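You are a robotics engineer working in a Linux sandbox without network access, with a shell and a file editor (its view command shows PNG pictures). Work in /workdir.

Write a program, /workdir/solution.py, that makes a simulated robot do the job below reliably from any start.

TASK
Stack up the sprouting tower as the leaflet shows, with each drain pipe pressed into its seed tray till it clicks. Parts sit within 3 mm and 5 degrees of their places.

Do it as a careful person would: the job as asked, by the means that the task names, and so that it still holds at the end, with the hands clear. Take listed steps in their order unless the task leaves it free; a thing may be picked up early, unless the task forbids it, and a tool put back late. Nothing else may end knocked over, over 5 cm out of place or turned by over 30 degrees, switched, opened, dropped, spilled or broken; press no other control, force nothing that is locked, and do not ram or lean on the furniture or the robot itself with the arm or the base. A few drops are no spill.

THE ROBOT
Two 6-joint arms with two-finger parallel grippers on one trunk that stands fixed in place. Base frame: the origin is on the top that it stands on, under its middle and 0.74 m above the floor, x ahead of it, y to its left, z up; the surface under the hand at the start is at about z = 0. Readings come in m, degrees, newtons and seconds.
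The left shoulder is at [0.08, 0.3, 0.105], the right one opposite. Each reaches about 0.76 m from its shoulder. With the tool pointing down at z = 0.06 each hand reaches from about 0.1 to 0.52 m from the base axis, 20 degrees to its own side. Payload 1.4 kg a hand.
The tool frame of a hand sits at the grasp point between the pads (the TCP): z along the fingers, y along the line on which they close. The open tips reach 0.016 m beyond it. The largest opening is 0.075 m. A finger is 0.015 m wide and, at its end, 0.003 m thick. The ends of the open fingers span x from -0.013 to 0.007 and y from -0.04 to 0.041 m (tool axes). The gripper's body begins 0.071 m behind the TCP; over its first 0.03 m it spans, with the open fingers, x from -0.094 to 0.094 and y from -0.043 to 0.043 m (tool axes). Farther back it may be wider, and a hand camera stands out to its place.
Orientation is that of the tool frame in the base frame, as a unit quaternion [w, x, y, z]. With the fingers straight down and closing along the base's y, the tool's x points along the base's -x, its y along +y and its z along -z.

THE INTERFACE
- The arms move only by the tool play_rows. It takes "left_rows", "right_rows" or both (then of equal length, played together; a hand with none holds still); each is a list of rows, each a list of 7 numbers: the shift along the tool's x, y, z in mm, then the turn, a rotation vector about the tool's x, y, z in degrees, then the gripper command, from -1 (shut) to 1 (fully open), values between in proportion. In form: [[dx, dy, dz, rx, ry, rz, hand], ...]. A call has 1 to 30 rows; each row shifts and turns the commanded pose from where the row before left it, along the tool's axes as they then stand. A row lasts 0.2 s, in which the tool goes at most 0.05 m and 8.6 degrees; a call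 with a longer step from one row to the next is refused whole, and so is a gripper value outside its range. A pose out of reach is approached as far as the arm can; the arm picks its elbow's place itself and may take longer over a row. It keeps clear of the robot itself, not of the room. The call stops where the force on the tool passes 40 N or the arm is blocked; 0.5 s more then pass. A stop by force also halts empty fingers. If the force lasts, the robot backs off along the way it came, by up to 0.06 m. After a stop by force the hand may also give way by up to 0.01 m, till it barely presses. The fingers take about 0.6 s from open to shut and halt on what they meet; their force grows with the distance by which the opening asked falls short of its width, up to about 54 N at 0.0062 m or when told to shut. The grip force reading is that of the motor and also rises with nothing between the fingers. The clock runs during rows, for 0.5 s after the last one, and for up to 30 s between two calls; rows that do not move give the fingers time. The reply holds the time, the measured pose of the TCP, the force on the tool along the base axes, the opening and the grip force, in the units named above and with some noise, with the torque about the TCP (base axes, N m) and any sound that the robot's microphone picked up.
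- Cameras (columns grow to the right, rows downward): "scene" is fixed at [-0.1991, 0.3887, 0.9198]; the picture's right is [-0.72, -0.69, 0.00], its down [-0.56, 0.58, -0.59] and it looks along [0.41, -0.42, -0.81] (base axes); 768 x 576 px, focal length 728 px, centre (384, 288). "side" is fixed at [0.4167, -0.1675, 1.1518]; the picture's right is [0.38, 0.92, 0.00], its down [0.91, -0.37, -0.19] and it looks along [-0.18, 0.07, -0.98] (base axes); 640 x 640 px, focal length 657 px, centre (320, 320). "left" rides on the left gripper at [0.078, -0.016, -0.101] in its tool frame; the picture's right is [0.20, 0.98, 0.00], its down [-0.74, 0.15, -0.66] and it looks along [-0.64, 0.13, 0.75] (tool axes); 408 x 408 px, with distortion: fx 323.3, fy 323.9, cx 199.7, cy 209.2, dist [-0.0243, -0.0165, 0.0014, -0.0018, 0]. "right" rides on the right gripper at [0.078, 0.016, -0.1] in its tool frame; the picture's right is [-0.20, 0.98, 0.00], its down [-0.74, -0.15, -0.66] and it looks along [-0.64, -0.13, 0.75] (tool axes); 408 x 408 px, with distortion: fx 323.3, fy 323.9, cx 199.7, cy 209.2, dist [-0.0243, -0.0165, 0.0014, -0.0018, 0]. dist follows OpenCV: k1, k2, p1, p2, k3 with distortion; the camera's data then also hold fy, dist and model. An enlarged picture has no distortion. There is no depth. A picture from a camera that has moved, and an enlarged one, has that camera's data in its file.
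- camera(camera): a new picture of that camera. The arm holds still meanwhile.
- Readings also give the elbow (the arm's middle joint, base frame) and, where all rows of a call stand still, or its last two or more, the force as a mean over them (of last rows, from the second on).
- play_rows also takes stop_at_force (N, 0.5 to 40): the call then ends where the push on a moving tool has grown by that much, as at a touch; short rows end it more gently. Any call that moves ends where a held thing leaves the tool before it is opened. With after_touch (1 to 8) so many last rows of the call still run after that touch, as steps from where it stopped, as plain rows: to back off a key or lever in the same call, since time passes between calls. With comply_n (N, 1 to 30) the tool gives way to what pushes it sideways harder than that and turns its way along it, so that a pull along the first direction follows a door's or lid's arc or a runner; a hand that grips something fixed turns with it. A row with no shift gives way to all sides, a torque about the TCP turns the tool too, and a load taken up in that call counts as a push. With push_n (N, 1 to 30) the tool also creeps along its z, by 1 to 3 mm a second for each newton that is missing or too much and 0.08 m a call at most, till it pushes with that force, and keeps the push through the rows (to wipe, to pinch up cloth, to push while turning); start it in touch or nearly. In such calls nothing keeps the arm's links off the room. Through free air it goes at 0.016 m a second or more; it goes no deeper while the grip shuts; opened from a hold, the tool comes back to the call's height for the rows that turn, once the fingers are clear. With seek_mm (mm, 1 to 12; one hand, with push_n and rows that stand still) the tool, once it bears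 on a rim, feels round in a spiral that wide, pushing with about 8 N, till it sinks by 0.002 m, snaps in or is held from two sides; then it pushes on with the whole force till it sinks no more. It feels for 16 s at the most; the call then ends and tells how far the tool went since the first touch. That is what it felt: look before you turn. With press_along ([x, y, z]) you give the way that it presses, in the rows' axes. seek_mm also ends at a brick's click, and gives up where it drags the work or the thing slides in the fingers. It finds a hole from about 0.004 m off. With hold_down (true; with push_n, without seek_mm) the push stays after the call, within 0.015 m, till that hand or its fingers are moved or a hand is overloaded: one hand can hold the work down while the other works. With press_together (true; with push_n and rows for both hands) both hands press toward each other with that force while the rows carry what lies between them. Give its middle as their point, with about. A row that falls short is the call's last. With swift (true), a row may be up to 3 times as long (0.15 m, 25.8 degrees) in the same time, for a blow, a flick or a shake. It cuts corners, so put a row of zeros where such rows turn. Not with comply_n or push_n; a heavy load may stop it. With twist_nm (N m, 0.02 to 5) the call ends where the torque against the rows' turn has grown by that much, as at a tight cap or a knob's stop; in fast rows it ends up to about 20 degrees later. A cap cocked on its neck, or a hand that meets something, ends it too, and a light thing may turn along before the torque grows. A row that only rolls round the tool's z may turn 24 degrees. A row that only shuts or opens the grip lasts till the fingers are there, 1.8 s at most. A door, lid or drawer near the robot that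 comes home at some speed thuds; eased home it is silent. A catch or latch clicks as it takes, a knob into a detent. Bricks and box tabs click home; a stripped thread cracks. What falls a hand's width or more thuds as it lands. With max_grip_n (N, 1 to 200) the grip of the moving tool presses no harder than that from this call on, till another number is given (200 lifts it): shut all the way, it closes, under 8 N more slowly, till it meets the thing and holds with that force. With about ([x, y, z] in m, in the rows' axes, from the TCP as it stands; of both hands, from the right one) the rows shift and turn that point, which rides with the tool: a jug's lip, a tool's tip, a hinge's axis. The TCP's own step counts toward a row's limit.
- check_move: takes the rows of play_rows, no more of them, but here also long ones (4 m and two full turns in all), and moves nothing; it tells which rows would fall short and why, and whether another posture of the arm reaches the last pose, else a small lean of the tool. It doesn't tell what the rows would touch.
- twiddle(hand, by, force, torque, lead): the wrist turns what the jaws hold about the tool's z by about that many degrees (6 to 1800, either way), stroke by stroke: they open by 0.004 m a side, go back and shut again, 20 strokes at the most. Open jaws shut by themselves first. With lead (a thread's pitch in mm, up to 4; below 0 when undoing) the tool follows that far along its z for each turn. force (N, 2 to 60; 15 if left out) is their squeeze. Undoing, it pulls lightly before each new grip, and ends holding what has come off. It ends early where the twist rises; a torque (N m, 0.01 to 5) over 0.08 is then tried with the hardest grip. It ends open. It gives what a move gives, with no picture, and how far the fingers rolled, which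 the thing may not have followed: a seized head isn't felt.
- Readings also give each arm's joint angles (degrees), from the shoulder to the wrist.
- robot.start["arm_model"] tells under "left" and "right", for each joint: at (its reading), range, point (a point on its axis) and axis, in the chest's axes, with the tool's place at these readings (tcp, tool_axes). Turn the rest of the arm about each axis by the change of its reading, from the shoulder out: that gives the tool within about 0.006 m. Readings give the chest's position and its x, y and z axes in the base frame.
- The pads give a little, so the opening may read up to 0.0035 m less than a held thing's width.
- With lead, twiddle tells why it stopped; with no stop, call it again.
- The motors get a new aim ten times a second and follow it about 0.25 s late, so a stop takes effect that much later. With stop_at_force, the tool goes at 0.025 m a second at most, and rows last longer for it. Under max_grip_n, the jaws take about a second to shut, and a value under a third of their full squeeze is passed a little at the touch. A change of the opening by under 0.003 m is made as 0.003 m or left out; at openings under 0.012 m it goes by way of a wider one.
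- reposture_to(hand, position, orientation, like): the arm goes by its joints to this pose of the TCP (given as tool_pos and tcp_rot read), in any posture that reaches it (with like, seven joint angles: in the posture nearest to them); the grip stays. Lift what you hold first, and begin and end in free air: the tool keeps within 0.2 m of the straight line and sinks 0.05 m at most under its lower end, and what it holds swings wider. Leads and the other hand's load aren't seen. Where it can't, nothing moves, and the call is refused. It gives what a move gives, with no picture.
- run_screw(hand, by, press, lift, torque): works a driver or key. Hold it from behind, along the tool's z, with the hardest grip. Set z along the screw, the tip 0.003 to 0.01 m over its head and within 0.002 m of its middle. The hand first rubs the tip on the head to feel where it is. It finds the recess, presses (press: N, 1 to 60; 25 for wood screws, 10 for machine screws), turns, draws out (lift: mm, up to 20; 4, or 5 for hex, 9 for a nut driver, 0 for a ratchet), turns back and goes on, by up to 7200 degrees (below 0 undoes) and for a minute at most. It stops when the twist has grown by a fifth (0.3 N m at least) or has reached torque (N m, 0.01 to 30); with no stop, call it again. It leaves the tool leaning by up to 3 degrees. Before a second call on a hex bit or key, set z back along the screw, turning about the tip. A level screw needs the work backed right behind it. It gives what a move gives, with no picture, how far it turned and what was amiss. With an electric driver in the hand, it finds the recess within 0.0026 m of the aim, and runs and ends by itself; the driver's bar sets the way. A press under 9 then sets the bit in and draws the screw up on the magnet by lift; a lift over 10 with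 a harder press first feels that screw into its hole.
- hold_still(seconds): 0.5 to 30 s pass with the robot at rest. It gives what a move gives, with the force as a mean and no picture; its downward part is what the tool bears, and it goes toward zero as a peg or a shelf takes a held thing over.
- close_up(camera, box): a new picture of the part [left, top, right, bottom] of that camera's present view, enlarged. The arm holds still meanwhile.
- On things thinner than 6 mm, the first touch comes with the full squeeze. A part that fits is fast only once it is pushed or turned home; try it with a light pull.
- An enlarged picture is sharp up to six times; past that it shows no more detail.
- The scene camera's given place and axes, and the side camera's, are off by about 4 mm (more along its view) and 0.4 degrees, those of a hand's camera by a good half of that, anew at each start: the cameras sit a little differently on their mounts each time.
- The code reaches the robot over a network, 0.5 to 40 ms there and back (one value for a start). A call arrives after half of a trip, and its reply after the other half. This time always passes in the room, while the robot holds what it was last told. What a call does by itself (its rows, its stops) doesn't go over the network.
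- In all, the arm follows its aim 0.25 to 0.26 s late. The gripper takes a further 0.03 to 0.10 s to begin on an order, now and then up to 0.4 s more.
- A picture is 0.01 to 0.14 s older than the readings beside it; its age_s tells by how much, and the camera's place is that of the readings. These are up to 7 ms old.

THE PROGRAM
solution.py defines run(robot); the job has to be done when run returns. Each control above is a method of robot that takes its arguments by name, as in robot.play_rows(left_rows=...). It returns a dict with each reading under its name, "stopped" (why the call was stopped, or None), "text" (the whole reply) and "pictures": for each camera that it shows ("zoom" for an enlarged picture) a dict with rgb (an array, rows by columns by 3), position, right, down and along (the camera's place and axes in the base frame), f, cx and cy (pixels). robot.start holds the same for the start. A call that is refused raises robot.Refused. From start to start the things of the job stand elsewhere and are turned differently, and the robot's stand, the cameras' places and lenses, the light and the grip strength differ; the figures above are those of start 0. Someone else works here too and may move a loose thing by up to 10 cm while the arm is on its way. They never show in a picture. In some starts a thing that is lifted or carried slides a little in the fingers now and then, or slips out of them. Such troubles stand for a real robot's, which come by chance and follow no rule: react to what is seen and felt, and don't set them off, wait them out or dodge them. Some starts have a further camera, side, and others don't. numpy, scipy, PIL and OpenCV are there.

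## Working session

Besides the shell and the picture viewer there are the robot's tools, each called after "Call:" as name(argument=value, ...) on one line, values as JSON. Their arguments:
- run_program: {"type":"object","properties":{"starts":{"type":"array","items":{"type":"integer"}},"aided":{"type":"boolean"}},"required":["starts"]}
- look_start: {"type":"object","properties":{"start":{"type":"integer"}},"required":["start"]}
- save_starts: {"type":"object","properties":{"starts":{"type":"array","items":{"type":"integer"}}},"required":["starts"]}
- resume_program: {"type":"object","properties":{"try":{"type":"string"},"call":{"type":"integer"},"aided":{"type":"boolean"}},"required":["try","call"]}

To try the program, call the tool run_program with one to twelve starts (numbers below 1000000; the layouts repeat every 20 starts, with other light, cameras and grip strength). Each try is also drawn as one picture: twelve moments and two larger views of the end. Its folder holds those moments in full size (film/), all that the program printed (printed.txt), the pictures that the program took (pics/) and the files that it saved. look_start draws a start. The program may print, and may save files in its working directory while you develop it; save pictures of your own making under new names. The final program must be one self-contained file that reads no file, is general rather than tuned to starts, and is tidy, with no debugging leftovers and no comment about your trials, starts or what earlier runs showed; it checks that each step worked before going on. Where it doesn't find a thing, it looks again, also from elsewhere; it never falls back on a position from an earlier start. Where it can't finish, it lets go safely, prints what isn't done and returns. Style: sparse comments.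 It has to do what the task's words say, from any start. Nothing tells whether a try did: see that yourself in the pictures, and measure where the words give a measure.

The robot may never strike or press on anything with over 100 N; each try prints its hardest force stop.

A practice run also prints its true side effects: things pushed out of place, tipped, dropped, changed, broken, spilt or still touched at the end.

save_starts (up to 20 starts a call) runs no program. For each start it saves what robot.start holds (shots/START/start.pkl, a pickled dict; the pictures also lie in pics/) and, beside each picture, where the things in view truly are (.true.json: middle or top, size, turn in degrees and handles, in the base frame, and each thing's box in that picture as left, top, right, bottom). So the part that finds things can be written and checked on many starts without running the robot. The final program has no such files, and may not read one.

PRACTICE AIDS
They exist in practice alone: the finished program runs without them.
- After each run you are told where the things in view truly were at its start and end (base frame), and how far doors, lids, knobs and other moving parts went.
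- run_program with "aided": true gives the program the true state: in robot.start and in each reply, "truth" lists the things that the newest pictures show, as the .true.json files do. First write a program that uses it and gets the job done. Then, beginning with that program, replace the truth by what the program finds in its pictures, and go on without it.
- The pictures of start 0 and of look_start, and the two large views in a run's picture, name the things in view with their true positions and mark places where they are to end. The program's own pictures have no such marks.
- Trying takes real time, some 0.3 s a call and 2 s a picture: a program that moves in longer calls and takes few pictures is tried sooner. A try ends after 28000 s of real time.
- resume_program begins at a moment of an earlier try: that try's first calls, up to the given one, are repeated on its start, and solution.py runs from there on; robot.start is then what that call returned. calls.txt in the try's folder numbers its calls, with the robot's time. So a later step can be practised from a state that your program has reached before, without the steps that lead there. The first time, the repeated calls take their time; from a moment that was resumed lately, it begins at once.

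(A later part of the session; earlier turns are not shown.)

```bash
cd /workdir && sed -n 340,660p src/h_job.py
```

```text
                taking, T = best_pose(taker.side, hold.body, body, axis, (0.05, 0.02), hold.opening, partner, nothing, 15)
                if T is not None and around[1].clearance(arm_points(taker.side, inverse(taker.side, T)[0], hold.opening), 0.02) >= 0.02:
                    upward = (T @ taker.mount)[2, 2]
                    options.append((cost + giving + taking + 2 * max(upward + 0.3, 0), q, hold, inv(G) @ T))
        if not options:
            raise Setback(f"no way to pass the {shape.name} from hand to hand")
        return min(options, key=lambda o: o[0])[1:]

    def hand_over(self, giver):
        taker = self.other(giver)
        q, hold, relative = self.meeting(giver, taker)
        planned = giver.held
        self.travel(giver, q)
        body = self.check_load(giver)
        T = carrying(planned.moved(giver.T), body) @ giver.T @ relative
        taker.set_opening(0.04)
        self.hover(taker, T, body.axis, 0.045, 0.06)
        spot = nearest_patch(taker.look(hull(body, 0.022)), body)
        tries = [body] + ([body.moved(translation(spot - body.middle))] if spot is not None else [])
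        view = taker.look(hull(tries[-1], 0.01))
        seen = max((track(fit(b, [view], 0.005, 6), [view], 0.001, 2) for b in tries), key=lambda b: b.score)
        hiders = hand_solids(carrying(body, seen) @ giver.T, giver.opening, 0.001)
        view.hiders += hiders
        seen = track(seen, [view], 0.002, 3)
        if seen.score < 0.5:
            raise Setback(f"the {body.shape.name} can't be seen in the other hand")
        taker.set_opening(hold.opening)
        self.close_in(taker, seen, carrying(body, seen) @ T, hold, seen.axis, [], hiders)
        giver.hold = giver.held = None
        giver.set_opening(body.shape.radius * 2 + 0.018)
        self.withdraw(taker, seen.axis * 0.06)
        self.check_load(taker)
        return taker

    # ---- putting

    def posts(self, spotter, busy):
        """Postures, the best first, from which the free arm's camera has a clear view of the top of the tower."""
        base, options = self.base().moved(translation(spotter.offset)), []
        target = base.at(base.shape.high + 0.01)
        rims = np.array([target + heading(a) * 0.06 + UP * z for a in range(0, 360, 20) for z in (0.05 - target[2], -0.012, 0.045)])
        obstacles = Obstacles(self.obstacles(spotter).solids + busy)
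        lens, sight = spotter.mount[:3, 3] - WRIST_IN_TOOL, spotter.mount[:3, :3] @ unit([0, 1.2 * target[2] - 0.31, 1.0])
        for azimuth, radius, z, roll in self.rng.uniform([-140, 0.12, 0.08, -80], [140, 0.7, 0.3, 80], (6000, 4)):
            eye = wrist = arm_base(spotter.side) + heading(azimuth) * radius ** 2 + UP * (target[2] + z)
            if not 0.2 < np.linalg.norm(target - wrist) < 0.44:
                continue
            for _ in range(3):
                rise = 90 - angle(eye - target, UP)
                R = rot(target - eye, roll) @ tool_axes(bearing(target - eye), 65 - rise)
                R = turn_onto(R @ sight, target - eye) @ R
                eye = wrist + R @ lens
            S, distance = pose(R, wrist - R @ WRIST_IN_TOOL), np.linalg.norm(target - eye)
            q, margin = inverse(spotter.side, S)
            if margin > 4 and abs(q[4]) < 75 and 12 < rise < 52 and distance > 0.19:
                balls = arm_points(spotter.side, q, OPEN)
                room = min(own_clearance(spotter.side, q, balls) + 0.01, obstacles.clearance(balls, 0.04))
                if room > 0.024:
                    view = View(spotter.camera.lens, S @ spotter.mount)
                    hidden = np.min([s.first_hit(view.eye, rims) for s in busy + hand_solids(S, OPEN)], 0) < 1
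                    hidden |= ~view.inside(view.project(rims), 8)
                    options.append((4 * hidden.mean() + 3 * distance + ((rise - 30) / 22) ** 2 + (q[4] / 150) ** 2 - 20 * room, q))
                    if len(options) > 50:
                        break
        return [q for _, q in sorted(options, key=lambda o: o[0])]

    def post(self, spotter, arm, T):
        spotter.set_opening(OPEN)
        for q in self.posts(spotter, self.solids(arm)[:-1] + arm_solids(arm.side, inverse(arm.side, T)[0], arm.opening))[:4]:
            corners = find_path(spotter.side, spotter.q, q, OPEN, None, self.obstacles(spotter))
            if corners is not None:
                return spotter.sweep(corners)
        raise Setback("no place from which to watch the tower")

    def watch(self, spotter, arm, seen, base):
        """A picture from the side of the part over the tower, which shows how the two arms' readings differ."""
        body = arm.held.moved(arm.T)
        hiders = [s.moved(carrying(body, seen)) for s in arm_solids(arm.side, arm.q, arm.opening, 0.002)]
        view = spotter.look(np.vstack([hull(base, 0.004), hull(seen, 0.008)]), hiders)
        seen = track(fit(seen, [view], 0.003, 2, [base]), [view], 0.001, 1, [base])
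        if seen.score < 0.45:
            raise Setback(f"the {seen.shape.name} can't be seen over the tower")
        self.between_arms = carrying(body, seen)
        return seen, view

    def find_tower(self, spotter, arm, base):
        """See the tower from the side: gives its top tier, and that tier moved a little toward the basin's axis."""
        room = self.room
        seen = self.check_load(arm).moved(carrying(self.base().moved(translation(arm.offset)), base))
        view = spotter.look(np.vstack([hull(base, 0.04), hull(seen, 0.04)]))
        turn = slide(view, room.outline(base) + [seen])
        outline = room.outline(base.moved(turn))
        seen = refind(seen.moved(turn), view, outline[:1])
        base = refind(base.moved(turn), view, lambda b: [seen] + self.tower_at(b), outline[0].shape)
        seen, view = self.watch(spotter, arm, seen, base)
        views, ray = [view], base.middle - view.eye
        if base.shape is TRAY:
            views.append(spotter.look(np.vstack([hull(b, 0.004) for b in room.tiers(base)[1:]]), view.hiders))
        tiers, support = max((fit_stack(room.tiers(base.moved(translation(ray * s))), views, lambda b: [seen] + room.contents(b))
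                              for s in (0, -0.02, 0.02)), key=lambda r: r[1])
        if support < 30:
            raise Setback("the tower is not where it was")
        base = tiers[0]
        flat = np.eye(3) - np.outer(base.axis, base.axis)
        glare = unit(flat @ ray) * RIM_GLARE * (base.shape is TRAY)
        inward = 0.7 * (flat @ (tiers[-1].middle - base.middle) - glare)
        print("   stack", round(support), np.round(inward / 0.7 * 1e3, 1))
        return base, base.moved(translation(glare + unit(inward) * min(np.linalg.norm(inward), 0.0008)))

    def sight_seat(self, arm, base, first):
        """See the held part and the tray that takes it; gives that tray and the body to centre on."""
        shape, body = arm.held.shape, arm.held.moved(arm.T)
        views = [arm.look()]
        if first:
            outline = self.room.outline(base)
            base = base.moved(slide(views[0], outline, [body]))
            base = refind(base, views[0], lambda b: [body] + self.tower_at(b), outline[0].shape)
        if shape.small:
            views.append(arm.look(np.vstack([hull(body, 0.006), hull(body_at(HUB, base.at(FLOOR), base.axis), 0.004)])))
        body = self.check_load(arm, views[-1], [base] + self.tower_at(base))
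        for used, shift, tilt in ((views[:1], 0.002, 1.5), (views, 0.0012, 1)):
            base = track(base, used, shift, tilt, lambda b: [body] + self.tower_at(b))
        if base.score < 0.45 or base.support < 10:
            raise Setback("the tower is not where it was")
        if shape is BELL:
            hub = body_at(HUB, base.at(FLOOR), base.axis)
            hub = track(hub, views[1:], leeway(0.0004, base.T[:3, :2] * 0.0012), 0.3, [base, body] + self.tower_at(base)[:1])
            if hub.score > 0.45:
                return base, body_at(TRAY, hub.at(HUB.high), base.axis, FLOOR + HUB.high)
        return base, base

    def place(self, arm, T):
        shape, hold, spotter = arm.held.shape, arm.hold, self.other(arm)
        stacked = shape in (TRAY, LID)
        base = target = self.base().moved(translation(arm.offset))
        height, entry, release = seat_of(shape, base)
        level = release + 0.4 * max(entry - 0.01, 0)
        top = entry + 0.003 + 3.7 * shape.radius * (entry + 0.005 - level)
        clear, size = base.shape.high - height - release, 0.0006 if shape.small else 0.0007
        self.park(spotter)
        self.hover(arm, T, base.axis, clear + 0.025, clear + 0.05)
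        if stacked:
            self.post(spotter, arm, T)
            offset = spotter.offset if spotter.tower_offset is None else spotter.tower_offset
            watched, mark = self.find_tower(spotter, arm, self.base().moved(translation(offset)))
            base = target = mark.moved(inv(self.between_arms))
        else:
            base, target = self.sight_seat(arm, base, True)
        if np.linalg.norm(base.origin - self.base().origin - arm.offset) > (0.04 if arm.tower_offset is None else 0.022):
            raise Setback("the tower is not where it was")
        arm.offset = arm.tower_offset = base.origin - self.base().origin
        arm.exit = base.axis * (clear + 0.035 + 0.015 * stacked)
        tolerance = leeway(size, base.axis * 0.0012)

        def look():
            nonlocal base, target
            if stacked:
                seen, view = self.watch(spotter, arm, self.check_load(arm).moved(self.between_arms), watched)
                if track(watched, [view], 0.001, 0.3, [seen] + self.tower_at(watched)).score < 0.25:
                    raise Setback("the tower is not where it was")
                base = target = mark.moved(inv(self.between_arms))
            else:
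                base, target = self.sight_seat(arm, base, False)
            aside, above, lean = offset_in(target, arm.held.moved(arm.T))
            print(f"   look {aside * 1e3:.1f} {(above - height) * 1e3:.1f} {lean:.1f}")
            return aside, above - height

        def over_seat(gap):
            upright = carrying(arm.held.moved(T), body_at(shape, target.at(height + level), target.axis)) @ T
            return swung(arm.side, upright, arm.held.origin, target.axis * (gap - level))

        def centre():
            arm.glide(over_seat(top), 0.004)
            for n in range(6):
                aside, above = look()
                askew = np.linalg.norm(arm.error(over_seat(top), arm.held.origin)[3:])
                if n == 5 or aside < 1.4 * size and abs(above - top) < 0.002 and askew < 1.7:
                    return aside < 0.002
                arm.settle(over_seat(top), arm.held.origin, tolerance, 1.0)

        def lower(gap):
            for n in range(3):
                if not arm.creep(target.at(height + gap), -target.axis, arm.held.origin, tolerance, 1.0):
                    return False
                aside, above = look()
                if above > gap + 0.003 or n == 2 or aside < 1.4 * size:
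                    return above <= gap + 0.003 and aside < 0.003

        arm.glide(within_reach(arm.side, over_seat(top + 0.009), 1.0), 0.008)
        look()
        arm.clicked, stages = False, np.linspace(top, release, 2 + int((top - release) / 0.015))[1:]
        for _ in range(3):
            centred, home = centre(), base
            if centred and all(lower(gap) for gap in stages):
                break
        else:
            raise Setback(f"the {shape.name} did not go down to its seat")
        if shape is PIPE and not self.press(arm, -base.axis) and look()[1] > 0.0007:
            raise Setback("the pipe did not click home")
        if shape.small:
            middle = home if shape is PIPE else base
            arm.creep(middle.at(offset_in(middle, arm.held.moved(arm.T))[1]), -base.axis, arm.held.origin, tolerance, 1.0)
        arm.hold = arm.held = None
        arm.set_opening(hold.opening)
        self.withdraw(arm, arm.exit)
        if stacked:
            self.inspect(spotter, shape, watched, self.solids(arm, 0.008))
        else:
            self.inspect(arm, shape, base, [])

    def inspect(self, eye, shape, base, hiders):
        """Enter the part that was let go into the tower if it sits as it should, else among the loose ones."""
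        height = seat_of(shape, base)[0]

        def seated(b):
            return body_at(shape, b.at(height), b.axis)

        views = [eye.look(np.vstack([hull(base, 0.006), hull(seated(base), 0.006)]), hiders)]
        for shift, tilt in [(leeway(0.0002, views[0].T[:3, :2] * 0.001), 0.15)] if hiders else [(0.004, 2), (0.001, 1)]:
            base = track(base, views, shift, tilt, lambda b: [seated(b)] + self.tower_at(b))
        if shape.small:
            views.append(eye.look(hull(seated(base), 0.01)))
        others = [base] + self.tower_at(base)
        seen = track(seated(base), views, 0.001, 2, others)
        if seen.score < 0.55:
            seen = likeliest([seen, track(track(seen, views, 0.004, 6, others), views, 0.001, 2, others)])
        aside, above, lean = offset_in(base, seen)
        print(f"   inspect {shape.name} {seen.score:.2f} {aside * 1e3:.1f} {(above - height) * 1e3:.1f} {lean:.1f}")
        if seen.score > 0.45 and aside < 0.004 and abs(above - height) < 0.0025 and lean < (4 if shape.small else 2.8):
            self.room.tower.append(seated(self.base()))
            return
        if seen.score > 0.45:
            self.room.loose.append(seen.moved(carrying(base, self.base())))
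        raise Setback(f"the {shape.name} does not sit right")

    def press(self, arm, way):
        """Push straight along the way, harder and harder, by aiming each soft joint past where it stands."""
        start, point = arm.q, apply(arm.T, arm.held.origin)
        for force in range(4, 37, 4):
            if not arm.clicked:
                torque = jacobian(arm.side, arm.q, point)[:3].T @ way * force * 180 / math.pi
                lead = np.degrees(torque / STIFFNESS) + arm.slip.mean(0) + STICTION * [0, 1, 0, 0, 0, 0]
                arm.play([forward(arm.side, start + lead)[0]] * 3)
                print("   press", force, np.round((apply(arm.T, arm.held.origin) - point) * 1e3, 1), arm.clicked)
        arm.play(line(arm.aim, arm.relax(), 0.02))
        return arm.clicked

    def set_down(self, arm):
        """Put the held part on a free spot between the arms, in whichever way it can rest."""
        shape, held, opening = arm.held.shape, arm.held, arm.hold.opening
        things, supports = map(Obstacles, self.surroundings(arm))
        rng, options = self.rng, []
        for _ in range(3000):
            point = rng.uniform([0.14, -0.55, 0.02], [0.46, 0.33, 0.02])
            axis = rng.choice([a for a in resting_axes(shape) if abs(a[2]) < 0.9 or a[2] * arm.hold.body.axis[2] < 0])
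            body = self.room.grounded(body_at(shape, point - UP * (0.015 - shape.middle[2]), axis, shape.middle[2]), point + UP)
            body = body.moved(translation(arm.offset))
            foot = np.array([[*(body.middle + heading(a) * (shape.extent + 0.012))[:2], arm.offset[2] + 0.02, 0] for a in range(0, 360, 30)])
            heights = [supports.clearance(foot[k:k + 1], 1) for k in range(len(foot))]
            if np.ptp(heights) < 0.001 and things.clearance(np.vstack([foot, foot.mean(0)]), 0.02) >= 0.02:
                cost, T = best_pose(arm.side, held, body, UP, (0.03, 0.05), opening, things, supports, 20)
                if T is not None:
                    options.append((cost + 60 * np.linalg.norm(point - [0.26, -0.03, 0.02]), T, body))
                if len(options) > 15:
                    break
        if not options:
            raise Setback(f"no place to put the {shape.name} down")
        _, T, body = min(options, key=lambda o: o[0])
        self.park(self.other(arm))
        self.hover(arm, T, UP, 0.045, 0.09)
        arm.exit = UP * 0.07
        arm.glide(shifted(T, UP * 0.012), 0.008)
        arm.glide(shifted(T, -UP * 0.004), 0.003, False)
        arm.hold = arm.held = None
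        arm.set_opening(opening)
        self.room.loose.append(body.moved(translation(-arm.offset)))
        self.withdraw(arm, arm.exit)

    def back_off(self):
        for arm in self.arms:
            if arm.held is not None and arm.opening < max(0.001, arm.hold.width - 0.0075):
                arm.hold = arm.held = None
            if arm.exit is not None:
                self.withdraw(arm, arm.exit)

    def add(self, shape):
        self.failed = []
        for attempt in range(6):
            try:
                self.back_off()
                arm = next((arm for arm in self.arms if arm.held), None)
                if not self.room.tower or arm and attempt:
                    self.survey([BASIN], lambda: self.room.tower)
                if not self.room.tower:
                    raise Setback("the basin is nowhere to be seen")
                arm = arm or self.fetch(shape)
                if not arm.hold.final:
                    arm = self.hand_over(arm)
                arm.offset = arm.offset if arm.tower_offset is None else arm.tower_offset
                T = self.placing(arm, arm.held, arm.hold.opening)[1]
                if T is None:
                    self.set_down(arm)
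                else:
                    self.place(arm, T)
                    return True
            except Setback as setback:
                print(f"{setback}; trying again")
        return False


def run(robot):
    job = Job(robot)
    job.prepare()
    for shape in STEPS:
        if not job.add(shape):
            print(f"Not done: the {shape.name}")
            break
    job.back_off()
    for arm in job.arms:
        job.park(arm)
```

```bash
cd /workdir && cat src/c_fit.py src/e_find.py
```

```text
# ---------------------------------------------------------------- fitting shapes to pictures

def ramp(x, low, high):
    return np.clip((x - low) / (high - low), 0.0, 1.0)


def colour_match(rgb, colour):
    r, g, b = rgb[..., 0], rgb[..., 1], rgb[..., 2]
    top = np.maximum(np.maximum(r, g), b) + 6.0
    if colour == "red":
        return ramp((r - np.maximum(g, b)) / top, 0.33, 0.5)
    if colour == "white":
        return ramp((top - 6.0 - np.minimum(np.minimum(r, g), b)) / top, 0.38, 0.26)
    return ramp((g - np.maximum(r, b)) / top, 0.06, 0.16)


class View:
    """A picture without distortion, from a camera at T."""

    def __init__(self, picture, T, hiders=()):
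        self.rgb = np.ascontiguousarray(picture["rgb"], np.float32)
        self.T, self.eye, self.hiders = T, T[:3, 3], list(hiders)
        self.f, self.centre = float(picture["f"]), np.array([picture["cx"], picture["cy"]], float)
        self.size = np.array(self.rgb.shape[1::-1], float)

    def project(self, points):
        c = (np.asarray(points) - self.eye) @ self.T[:3, :3]
        return self.centre + self.f * c[..., :2] / np.maximum(c[..., 2:], 1e-3)

    def depth(self, points):
        return (np.asarray(points) - self.eye) @ self.T[:3, 2]

    def ray(self, uv):
        xy = (np.asarray(uv, float) - self.centre) / self.f
        return np.concatenate([xy, np.ones_like(xy[..., :1])], -1) @ self.T[:3, :3].T

    def on_level(self, uv, z):
        d = self.ray(uv)
        return self.eye + d * (z - self.eye[2]) / np.minimum(d[..., 2:], -1e-3)

    def inside(self, uv, border=0.0):
        return np.all((uv > border) & (uv < self.size - border), -1)

    def sample(self, uv, image=None):
        uv = np.asarray(uv, np.float32) - 0.5
        return cv2.remap(self.rgb if image is None else image, uv[..., 0], uv[..., 1], cv2.INTER_LINEAR,
                         borderMode=cv2.BORDER_REPLICATE)


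class Edges:
    """A body's visible edges in some views, and the picture edges that lie across each of them."""

    def __init__(self, body, views, others, reach, count, plain=False):
        others = others(body) if callable(others) else others
        self.join([self.gather(body, v, others, reach, count, plain) for v in views])

    def join(self, rows):
        rows = [r for r in rows if r is not None]
        self.n = 0
        if rows:
            self.uv, self.normal, self.J, self.weight, self.outer, self.at, self.strength = map(np.concatenate, zip(*rows))
            self.n = len(self.uv)

    @staticmethod
    def gather(body, view, others, reach, count, plain):
        shape, R = body.shape, body.T[:3, :3]
        depth = view.depth(body.middle)
        if depth < 0.02:
            return None
        span = min(shape.extent, 0.6 * view.size.max() * depth / view.f)
        step = max(span * 16 / count, 2.5 * depth / view.f)
        P, _, out, weight, outer = shape.contours(apply(inv(body.T), view.eye), step)
        P, out = apply(body.T, P), out @ R.T
        uv = view.project(P)
        keep = view.inside(uv, 4) & (view.depth(P) > 0.02)
        for other in list(others) + view.hiders:
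            if keep.any():
                hit = other.first_hit(view.eye, P[keep] + out[keep] * 2e-4)
                if isinstance(other, Body) and other.shape.colour[-5:] == shape.colour[-5:]:
                    outer[keep] &= np.isinf(hit)
                keep[keep] = hit > 0.997
        if keep.sum() < 3:
            return None
        P, out, uv, weight, outer = P[keep], out[keep], uv[keep], weight[keep], outer[keep]
        normal = out @ view.T[:3, :2]
        size = np.linalg.norm(normal, axis=1)[:, None]
        normal /= size
        move = out * view.f / (view.depth(P)[:, None] * size)
        J = np.c_[move, np.cross(P - body.middle, move) @ R[:, :2]]

        offsets = np.arange(-reach - 4, reach + 5)
        line = uv[:, None] + normal[:, None] * offsets[None, :, None]
        along = normal[:, None, ::-1] * [1.3, -1.3]
        strip = (view.sample(line) + view.sample(line + along) + view.sample(line - along)) / 3
        ahead, behind = 0.6 * strip[:, 4:-2] + 0.4 * strip[:, 5:-1], 0.6 * strip[:, 2:-4] + 0.4 * strip[:, 1:-5]
        rise = np.linalg.norm(ahead - behind, axis=2)
        level = (ahead + behind).mean(2) / 2 + 40.0
        left, mid, right = rise[:, :-2], rise[:, 1:-1], rise[:, 2:]
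        peak = (mid > left) & (mid >= right) & view.inside(line[:, 4:-4], 2)
        at = offsets[4:-4] + np.clip(0.5 * (left - right) / np.minimum(left - 2 * mid + right, -1e-6), -0.5, 0.5)
        contrast = (mid / level[:, 1:-1]) ** 2
        strength = peak * contrast / (contrast + 0.09 ** 2)
        if not plain:
            inner, beyond = (strip[:, 1:-7] + strip[:, 2:-6]) / 2, (strip[:, 7:-1] + strip[:, 8:]) / 2
            own, there = colour_match(inner, shape.colour), colour_match(beyond, shape.colour)
            if shape.colour == "white":
                there = there * ramp(beyond.mean(2) / (inner.mean(2) + 1), 0.7, 0.95)
            strength *= (0.15 + 0.85 * own) * np.where(outer[:, None], 1 - 0.6 * there, 0.3 + 0.7 * colour_match(beyond, shape.colour))
        best = np.argsort(-strength, 1)[:, :min(10, 2 + reach // 3)]
        return uv, normal, J, weight, outer, np.take_along_axis(at, best, 1), np.take_along_axis(strength, best, 1)

    def search(self, root, offset, reach, rng):
        """The shifts that fit best, by annealed sampling; root is a square root of the prior's covariance."""
        grid = np.arange(-reach - 1, reach + 1.1, 0.5)
        A = self.J @ root
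        spread, V = np.linalg.eigh(A.T @ A / self.n)
        spread = np.sqrt(np.maximum(spread, 1e-12))
        centre = np.linalg.solve(root, -offset)
        seeds, blur = np.zeros((1, len(root))), reach / 2.2
        while blur > 0.7:
            tries = np.repeat(seeds, 1200 // len(seeds), 0)
            tries = np.vstack([seeds, tries + (rng.standard_normal(tries.shape) * np.minimum(1.0, 0.8 * blur / spread)) @ V.T])
            blur /= 1.7
            table = (self.strength[:, :, None] * np.exp(-0.5 * ((grid - self.at[:, :, None]) / max(blur, 0.8)) ** 2)).max(1)
            table = (table * self.weight[:, None]).astype(np.float32)
            index = np.clip(((tries @ A.T - grid[0]) * 2 + 0.5).astype(np.int32), 0, len(grid) - 1)
            score = table.ravel()[index + np.arange(self.n) * len(grid)].sum(1) / self.weight.sum()
            score -= 0.004 * ((tries - centre) ** 2).sum(1)
            seeds = tries[np.argsort(-score)[:24]]
        chosen = [seeds[0]]
        for s in seeds:
            if len(chosen) < 4 and all(np.abs(A @ (s - c)).mean() > 1.0 for c in chosen):
                chosen.append(s)
        return [root @ s for s in chosen]

    def polish(self, x, information, offset):
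        for blur in (1.6, 1.2, 1.0, 0.8, 0.8, 0.8):
            gap = self.at - (self.J @ x)[:, None]
            like = self.strength * np.exp(-0.5 * (gap / blur) ** 2)
            k = like.argmax(1)[:, None]
            gap, like = np.take_along_axis(gap, k, 1)[:, 0], np.take_along_axis(like, k, 1)[:, 0]
            w = like * self.weight / 1.5 ** 2
            H = self.J.T @ (self.J * w[:, None]) + information
            x = x + np.linalg.solve(H, self.J.T @ (w * gap) - information @ (x + offset))
        return (like * self.weight).sum() / self.weight.sum(), x, H


def nudged(body, x):
    R = Rotation.from_rotvec(body.T[:3, :2] @ x[3:]).as_matrix() @ body.T[:3, :3]
    return Body(body.shape, pose(R, body.middle + x[:3] - R @ body.shape.middle))


def fit(guess, views, shift, tilt, others=(), plain=False, count=260):
    """Lay a body on the pictures, starting from a guess that is off by about shift (m) and tilt (degrees).

    Either may be a matrix whose columns are the errors to expect. A plain fit goes by edges of any colour.
    The others may hide the body; a function gives them if they move with it.
    The result carries score (the share of its edges that were found), seen (their number) and doubt (m).
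    """
    rng, prior = np.random.default_rng(0), np.zeros((5, 5))
    shift, tilt = np.dot(np.eye(3), shift), np.radians(np.dot(guess.T[:3, :2].T, tilt))
    prior[:3, :3], prior[3:, 3:] = shift @ shift.T, tilt @ tilt.T
    information, root = np.linalg.inv(prior), np.linalg.cholesky(prior)
    scale = max(v.f / max(v.depth(guess.middle), 0.05) for v in views)
    error = np.linalg.norm(shift, 2) + 0.6 * guess.shape.extent * np.linalg.norm(tilt, 2)
    reach = int(np.clip(2.2 * error * scale, 5, 60))
    body, offset = Body(guess.shape, guess.T), np.zeros(5)
    body.score, body.seen, body.support, body.doubt = 0.0, 0, 0.0, 1.0
    for reach in (reach, max(5, reach // 3), 4, 3):
        edges = Edges(body, views, others, reach, count, plain)
        if edges.n < 12:
            body.score = 0.0
            break
        starts = edges.search(root, offset, reach, rng) if reach > 4 else [np.zeros(5)]
        results = [edges.polish(x, information, offset) for x in starts]
        score, x, H = max(results, key=lambda r: r[0] - 0.004 * (r[1] + offset) @ information @ (r[1] + offset))
        body, offset = nudged(body, x), offset + x
        body.score, body.seen, body.support = score, edges.n, (score - 0.3) * edges.weight.sum()
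        body.covariance = np.linalg.inv(H)
        body.doubt = math.sqrt(np.linalg.eigvalsh(body.covariance[:3, :3])[-1])
    return body


class StackEdges(Edges):
    """The edges of several bodies; each has a matrix that gives its share of a common motion."""

    def __init__(self, bodies, shares, views, others, reach):
        rows = [(self.gather(b, v, [o for o in bodies + others if o is not b], reach, 220, True), share)
                for b, share in zip(bodies, shares) for v in views]
        self.join([(*r[:2], r[2] @ share, *r[3:]) for r, share in rows if r is not None])


def fit_stack(bodies, views, others):
    """Fit bodies that stand on one another, the topmost first: they keep their heights, and each has a little play.

    Gives the bodies and the support for them.
    """
    R, shares = bodies[0].T[:3, :2], []
    for k, body in enumerate(bodies):
        share = np.eye(5, 3 + 2 * len(bodies))
        share[:3, 3:5] = np.cross(R.T, body.middle - bodies[0].middle).T
        share[:3, 5:5 + 2 * k] = np.tile(R, k)
        shares.append(share)
    root = np.diag([0.002] * 3 + [math.radians(1)] * 2 + [0.0008] * (2 * len(bodies) - 2))
    information, offset, rng = np.linalg.inv(root @ root), np.zeros(len(root)), np.random.default_rng(0)
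    for reach in (9, 4, 3):
        edges = StackEdges(bodies, shares, views, others(bodies[0]), reach)
        if edges.n < 12:
            return bodies, 0.0
        starts = edges.search(root, offset, reach, rng) if reach > 4 else [0 * offset]
        score, x, _ = max((edges.polish(x, information, offset) for x in starts), key=lambda r: r[0])
        bodies, offset = [nudged(b, share @ x) for b, share in zip(bodies, shares)], offset + x
    return bodies, (score - 0.3) * edges.weight.sum()


def track(body, views, shift, tilt, others=()):
    """A fit from a good guess. Glossy rims take on the colours round them, so colour doesn't count here."""
    return fit(body, views, shift, tilt, others, True)


def likeliest(fits):
    return max(fits, key=lambda b: b.support)


def slide(view, bodies, others=()):
    """The turn of the camera, of up to 8 degrees, that lays the bodies' outlines on the borders of their colours."""
    scale, score = view.f / view.depth(bodies[0].middle), 0.0
    turns = np.dstack(np.meshgrid(*[np.linspace(-0.14, 0.14, 41)] * 2)).reshape(-1, 2)
    for body in bodies:
        edges = Edges(body, [view], [b for b in [*bodies, *others] if b is not body], 3, 260)
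        if edges.n and edges.outer.any():
            mask = cv2.GaussianBlur(colour_match(view.rgb, body.shape.colour), (0, 0), 0.003 * scale)
            uv, step = edges.uv[edges.outer] + view.f * turns[:, None], 0.004 * scale * edges.normal[edges.outer]
            score += (view.sample(uv - step, mask) - view.sample(uv + step, mask)).sum(1)
    u, v = turns[np.argmax(score * np.exp(-0.5 * (turns ** 2).sum(1) / 0.16 ** 2))]
    at = view.project(bodies[0].middle)
    R = turn_onto(view.ray(at), view.ray(at + view.f * np.array([u, v])))
    return pose(R, view.eye - R @ view.eye)


def refind(body, view, others=(), bulk=None):
    """A fit from a rough guess, first by the colour of the bulk that the body is part of.

    An inner rim may pass for the outer one, so other distances are tried too.
    """
    rough = [fit(Body(bulk or body.shape, body.T), [view], leeway(0.005, view.T[:3, :2] * s), 4, others) for s in (0.004, 0.012)]
    seen = Body(body.shape, likeliest(fit(b, [view], 0.003, 2, others) for b in rough).T)
    shifts = np.outer([0, -0.013, 0.013, -0.026, 0.026, -0.05], seen.middle - view.eye)
    return likeliest(track(seen.moved(translation(d)), [view], 0.0015, 2, others) for d in shifts)


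# ---------------------------------------------------------------- finding things

AREA = np.array([[0.06, -0.70], [0.64, 0.46]])
BOARD_HALF, BOARD_TOP = 0.135, 0.008
BOARD_FACE = np.array([(a * BOARD_HALF, b * BOARD_HALF, BOARD_TOP) for a, b in ((-1, -1), (1, -1), (1, 1), (-1, 1))])
LEAFLET_FACE = np.array([(0, -0.21, 0), (0.153, -0.21, 0.265), (0.153, 0.21, 0.265), (0, 0.21, 0)])
LYING_TILT = {PIPE: 98.0, BELL: 90.0}


def wood_mask(view):
    r, g, b = np.moveaxis(view.rgb, 2, 0)
    return (r > g) & (g > b) & (b > 0.25 * r) & (b < 0.75 * r) & (g > 0.6 * r) & (g < 0.9 * r)


def colour_mask(view, colour):
    if colour == "dark":
        return colour_match(view.rgb, "white") * (1 - colour_mask(view, "white"))
    mask = colour_match(view.rgb, colour)
    if colour == "white":
        wood = wood_mask(view)
        blue = view.rgb[..., 2]
        level = np.median(blue[wood]) if wood.mean() > 0.03 else np.percentile(blue, 35)
        mask = mask * ramp(blue, 1.35 * level, 1.6 * level)
    return mask.astype(np.float32)


def open_mask(view, hiders, z=0.02):
    """Where the picture shows the level z with nothing in the way."""
    w, h = (view.size // 6).astype(int)
    uv = (np.dstack(np.meshgrid(np.arange(w), np.arange(h))).reshape(-1, 2) + 0.5) * view.size / [w, h]
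    points = view.on_level(uv, z)
    free = view.ray(uv)[:, 2] < -0.15
    for hider in hiders:
        if free.any():
            free[free] = hider.first_hit(view.eye, points[free]) > 1
    return cv2.resize(free.reshape(h, w).astype(np.float32), tuple(view.size.astype(int)))


def silhouette(view, body):
    mask = np.zeros(view.rgb.shape[:2], np.uint8)
    t = np.linspace(0, 2 * np.pi, 24, endpoint=False)
    shape = body.shape
    for pair in np.stack([shape.a, shape.b], 1)[shape.normal[:, 0] > 0.01]:
        uv = view.project(apply(body.T, np.vstack([np.c_[r * np.cos(t), r * np.sin(t), 0 * t + z] for r, z in pair])))
        cv2.fillConvexPoly(mask, cv2.convexHull(np.clip(uv, -5000, 5000).astype(np.int32)), 1)
    return mask


def colour_spots(view, shape, free, known, z=None):
    """Places where the picture has a patch of the shape's colour and size that no known body accounts for."""
    mask = colour_mask(view, shape.colour)
    for body in known:
        mask[cv2.dilate(silhouette(view, body), np.ones((5, 5))) > 0] = 0
    cell, z = max(shape.radius / 8, 0.002), BOARD_TOP + shape.middle[2] if z is None else z
    x, y = np.meshgrid(*(np.arange(a, b, cell) for a, b in AREA.T))
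    points = np.dstack([x, y, 0 * x + z])
    uv = view.project(points)
    seen = (view.sample(uv, free) * view.inside(uv) * (view.depth(points) > 0.03)).astype(np.float32)
    blur = 0.4 * cell * view.f / max(view.eye[2], 0.1)
    cover = view.sample(uv, cv2.GaussianBlur(mask, (0, 0), blur)) * seen
    n = int(2.4 * shape.extent / cell) + 1
    r = np.hypot(*np.mgrid[-n:n + 1, -n:n + 1]) * cell

    def share(region):
        kernel = np.float32(region / region.sum())
        weight = cv2.filter2D(seen, -1, kernel, borderType=cv2.BORDER_CONSTANT)
        return cv2.filter2D(cover, -1, kernel, borderType=cv2.BORDER_CONSTANT) / np.maximum(weight, 0.55)

    gap = 1.25 if shape.radius > 0.03 else 1.7
    score = share(r < 0.95 * shape.radius) - 0.8 * share((r > gap * shape.extent) & (r < (gap + 0.35) * shape.extent))
    size = int(shape.radius / cell) | 1
    peak = (score >= cv2.dilate(score, np.ones((size, size)))) & (score > (0.15 if shape is MESH else 0.3))
    return list(points[peak][np.argsort(-score[peak])][:8])


def nearest_patch(view, body, least=0.1):
    """Where a small body would be if it were the patch of its colour next to where it is expected."""
    scale = view.f / view.depth(body.middle)
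    r = body.shape.radius * scale
    mask = colour_mask(view, body.shape.colour)
    score = cv2.GaussianBlur(mask, (0, 0), 0.6 * r) - cv2.GaussianBlur(mask, (0, 0), 2 * r)
    v, u = np.indices(mask.shape)
    at = view.project(body.middle)
    score *= np.exp(-0.5 * (np.hypot(u - at[0], v - at[1]) / (0.018 * scale)) ** 2)
    _, best, _, uv = cv2.minMaxLoc(score)
    if best > least:
        return view.eye + view.ray(uv) * view.depth(body.middle)


def resting_axes(shape):
    lying = [rot(UP, a) @ rot([0, 1, 0], LYING_TILT[shape]) @ UP for a in range(0, 360, 15)] if shape in LYING_TILT else []
    return [UP, -UP] + lying if shape is not BASIN else [UP]


def identify(view, shape, point, others=(), depth_doubt=0.004):
    """The pose in which a shape that rests near this point fits the picture best."""
    guesses = [body_at(shape, point, axis, shape.middle[2]) for axis in resting_axes(shape)]
    ray = unit(point - view.eye)
    if shape not in LYING_TILT:
        fits = [fit(g, [view], np.diag([0.013, 0.013, depth_doubt]), 6, others) for g in guesses]
        return max((fit(f, [view], 0.002, 3, others) for f in fits), key=lambda f: f.support * (1 if f.axis[2] > 0 else 0.75))
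    mask, free = colour_mask(view, shape.colour), open_mask(view, list(others) + view.hiders, point[2])
    scale = view.f / view.depth(point)
    shrink = min(1.0, 1500 / scale)
    pad = int(0.04 * scale * shrink)
    signed = cv2.copyMakeBorder(cv2.resize((2 * mask - 1) * free, None, fx=shrink, fy=shrink, interpolation=cv2.INTER_AREA),
                                pad, pad, pad, pad, cv2.BORDER_CONSTANT)
    ranked, reach = [], int(0.008 * scale * shrink)
    for guess in guesses:
        outline = cv2.resize(silhouette(view, guess).astype(np.float32), None, fx=shrink, fy=shrink, interpolation=cv2.INTER_AREA)
        x, y, w, h = cv2.boundingRect((outline > 0).astype(np.uint8))
        if w:
            window = signed[y + pad - reach:y + pad + h + reach, x + pad - reach:x + pad + w + reach]
            _, overlap, _, at = cv2.minMaxLoc(cv2.matchTemplate(window, outline[y:y + h, x:x + w], cv2.TM_CCORR))
            moved = view.on_level(view.project(point) + (np.array(at) - reach) / shrink, point[2])
            ranked.append((overlap, guess.moved(pose(np.eye(3), moved - point))))
    ranked = [guess for _, guess in sorted(ranked, key=lambda r: -r[0])]
    chosen = []
    for guess in ranked:
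        if len(chosen) < 5 and all(angle(guess.axis, c.axis) > 25 for c in chosen):
            chosen.append(guess)
    doubt = 0.0015 * np.eye(3) + depth_doubt * np.outer(ray, ray)
    fits = [fit(guess, [view], doubt, 9, others) for guess in chosen] + [fit(g, [view], 0.005, 3, others) for g in guesses[:2]]
    return max(fits, key=lambda f: f.score * min(1, f.seen / 80))


def greenness(view, body):
    """Above zero for the trays' yellowish green, below zero for the lid's."""
    r, g, b = view.rgb[(silhouette(view, body) > 0) & (colour_match(view.rgb, "green") > 0.9)].T
    return float(np.clip((np.median((r - b) / g) - 0.08) / 0.06, -1, 1)) if len(g) else 0.0


def share_seen(view, body, others=()):
    points = apply(body.T, body.shape.rings(10))
    free = view.inside(view.project(points)) & (view.depth(points) > 0.03)
    for hider in [*view.hiders, *others]:
        if free.any():
            free[free] = hider.first_hit(view.eye, points[free]) > 1
    return free.mean()


def find_plate(view, corners, colour, free, low, high):
    """Where a flat four-cornered face of that colour stands: its pose on the table, and how well it fits."""
    mask = cv2.GaussianBlur(colour_mask(view, colour), (0, 0), 1.5)
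    rest = wood_mask(view).astype(np.float32) if colour == "dark" else 1 - mask
    rim = np.vstack([np.linspace(a, b, 24)[1:-1] for a, b in zip(corners, np.roll(corners, -1, 0))])
    inward = np.repeat([unit(d) for d in np.roll(corners, -2, 0) - np.roll(corners, -1, 0)], 22, 0)
    best = (low + high) / 2
    for span, step, turns, band in (((high - low) / 2, 0.008, (-10, -5, 0, 5, 10), 0.009), ((0.009, 0.009), 0.0015, range(-4, 5), 0.004)):
        x, y = np.meshgrid(*(c + np.arange(-s, s + 1e-6, step) for c, s in zip(best, span)))
        places, options = np.c_[x.ravel(), y.ravel(), 0 * x.ravel()], []
        for yaw in np.add(turns, best[2] if len(best) > 2 else 0):
            inner, outer = (view.project(places[:, None] + (rim + s * band * inward) @ rot(UP, yaw).T) for s in (1, -1))
            score = view.sample(inner, mask) * view.sample(outer, rest) * view.sample(inner, free) * view.inside(inner) * view.inside(outer)
            k = score.mean(1).argmax()
            options.append((score[k].mean(), *places[k, :2], yaw))
        quality, *best = max(options)
    return pose(rot(UP, best[2]), [best[0], best[1], 0]), quality


def fingertip(view):
    """The end of the finger that rises from the foot of an enlarged picture, if it stands out clearly."""
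    red = cv2.GaussianBlur(view.rgb[..., 0], (0, 0), 1.2)
    h, w = red.shape
    behind = np.percentile(red[:h // 3, w // 4:-w // 4], 3)
    labels = cv2.connectedComponents((red < 0.72 * behind).astype(np.uint8))[1]
    finger = labels == 1 + np.bincount(labels[-h // 8:, w // 4:-w // 4].ravel(), minlength=2)[1:].argmax()
    rows, mm = np.flatnonzero(finger.any(1)), view.f / 138
    if not len(rows) or not h / 4 < rows[0] < 0.7 * h:
        return None
    band = finger[rows[0] + int(mm):rows[0] + int(2 * mm)]
    if 3.7 < band.sum(1).mean() / mm < 4.8:
        return np.array([np.nonzero(band)[1].mean() + 0.5, rows[0]])
```

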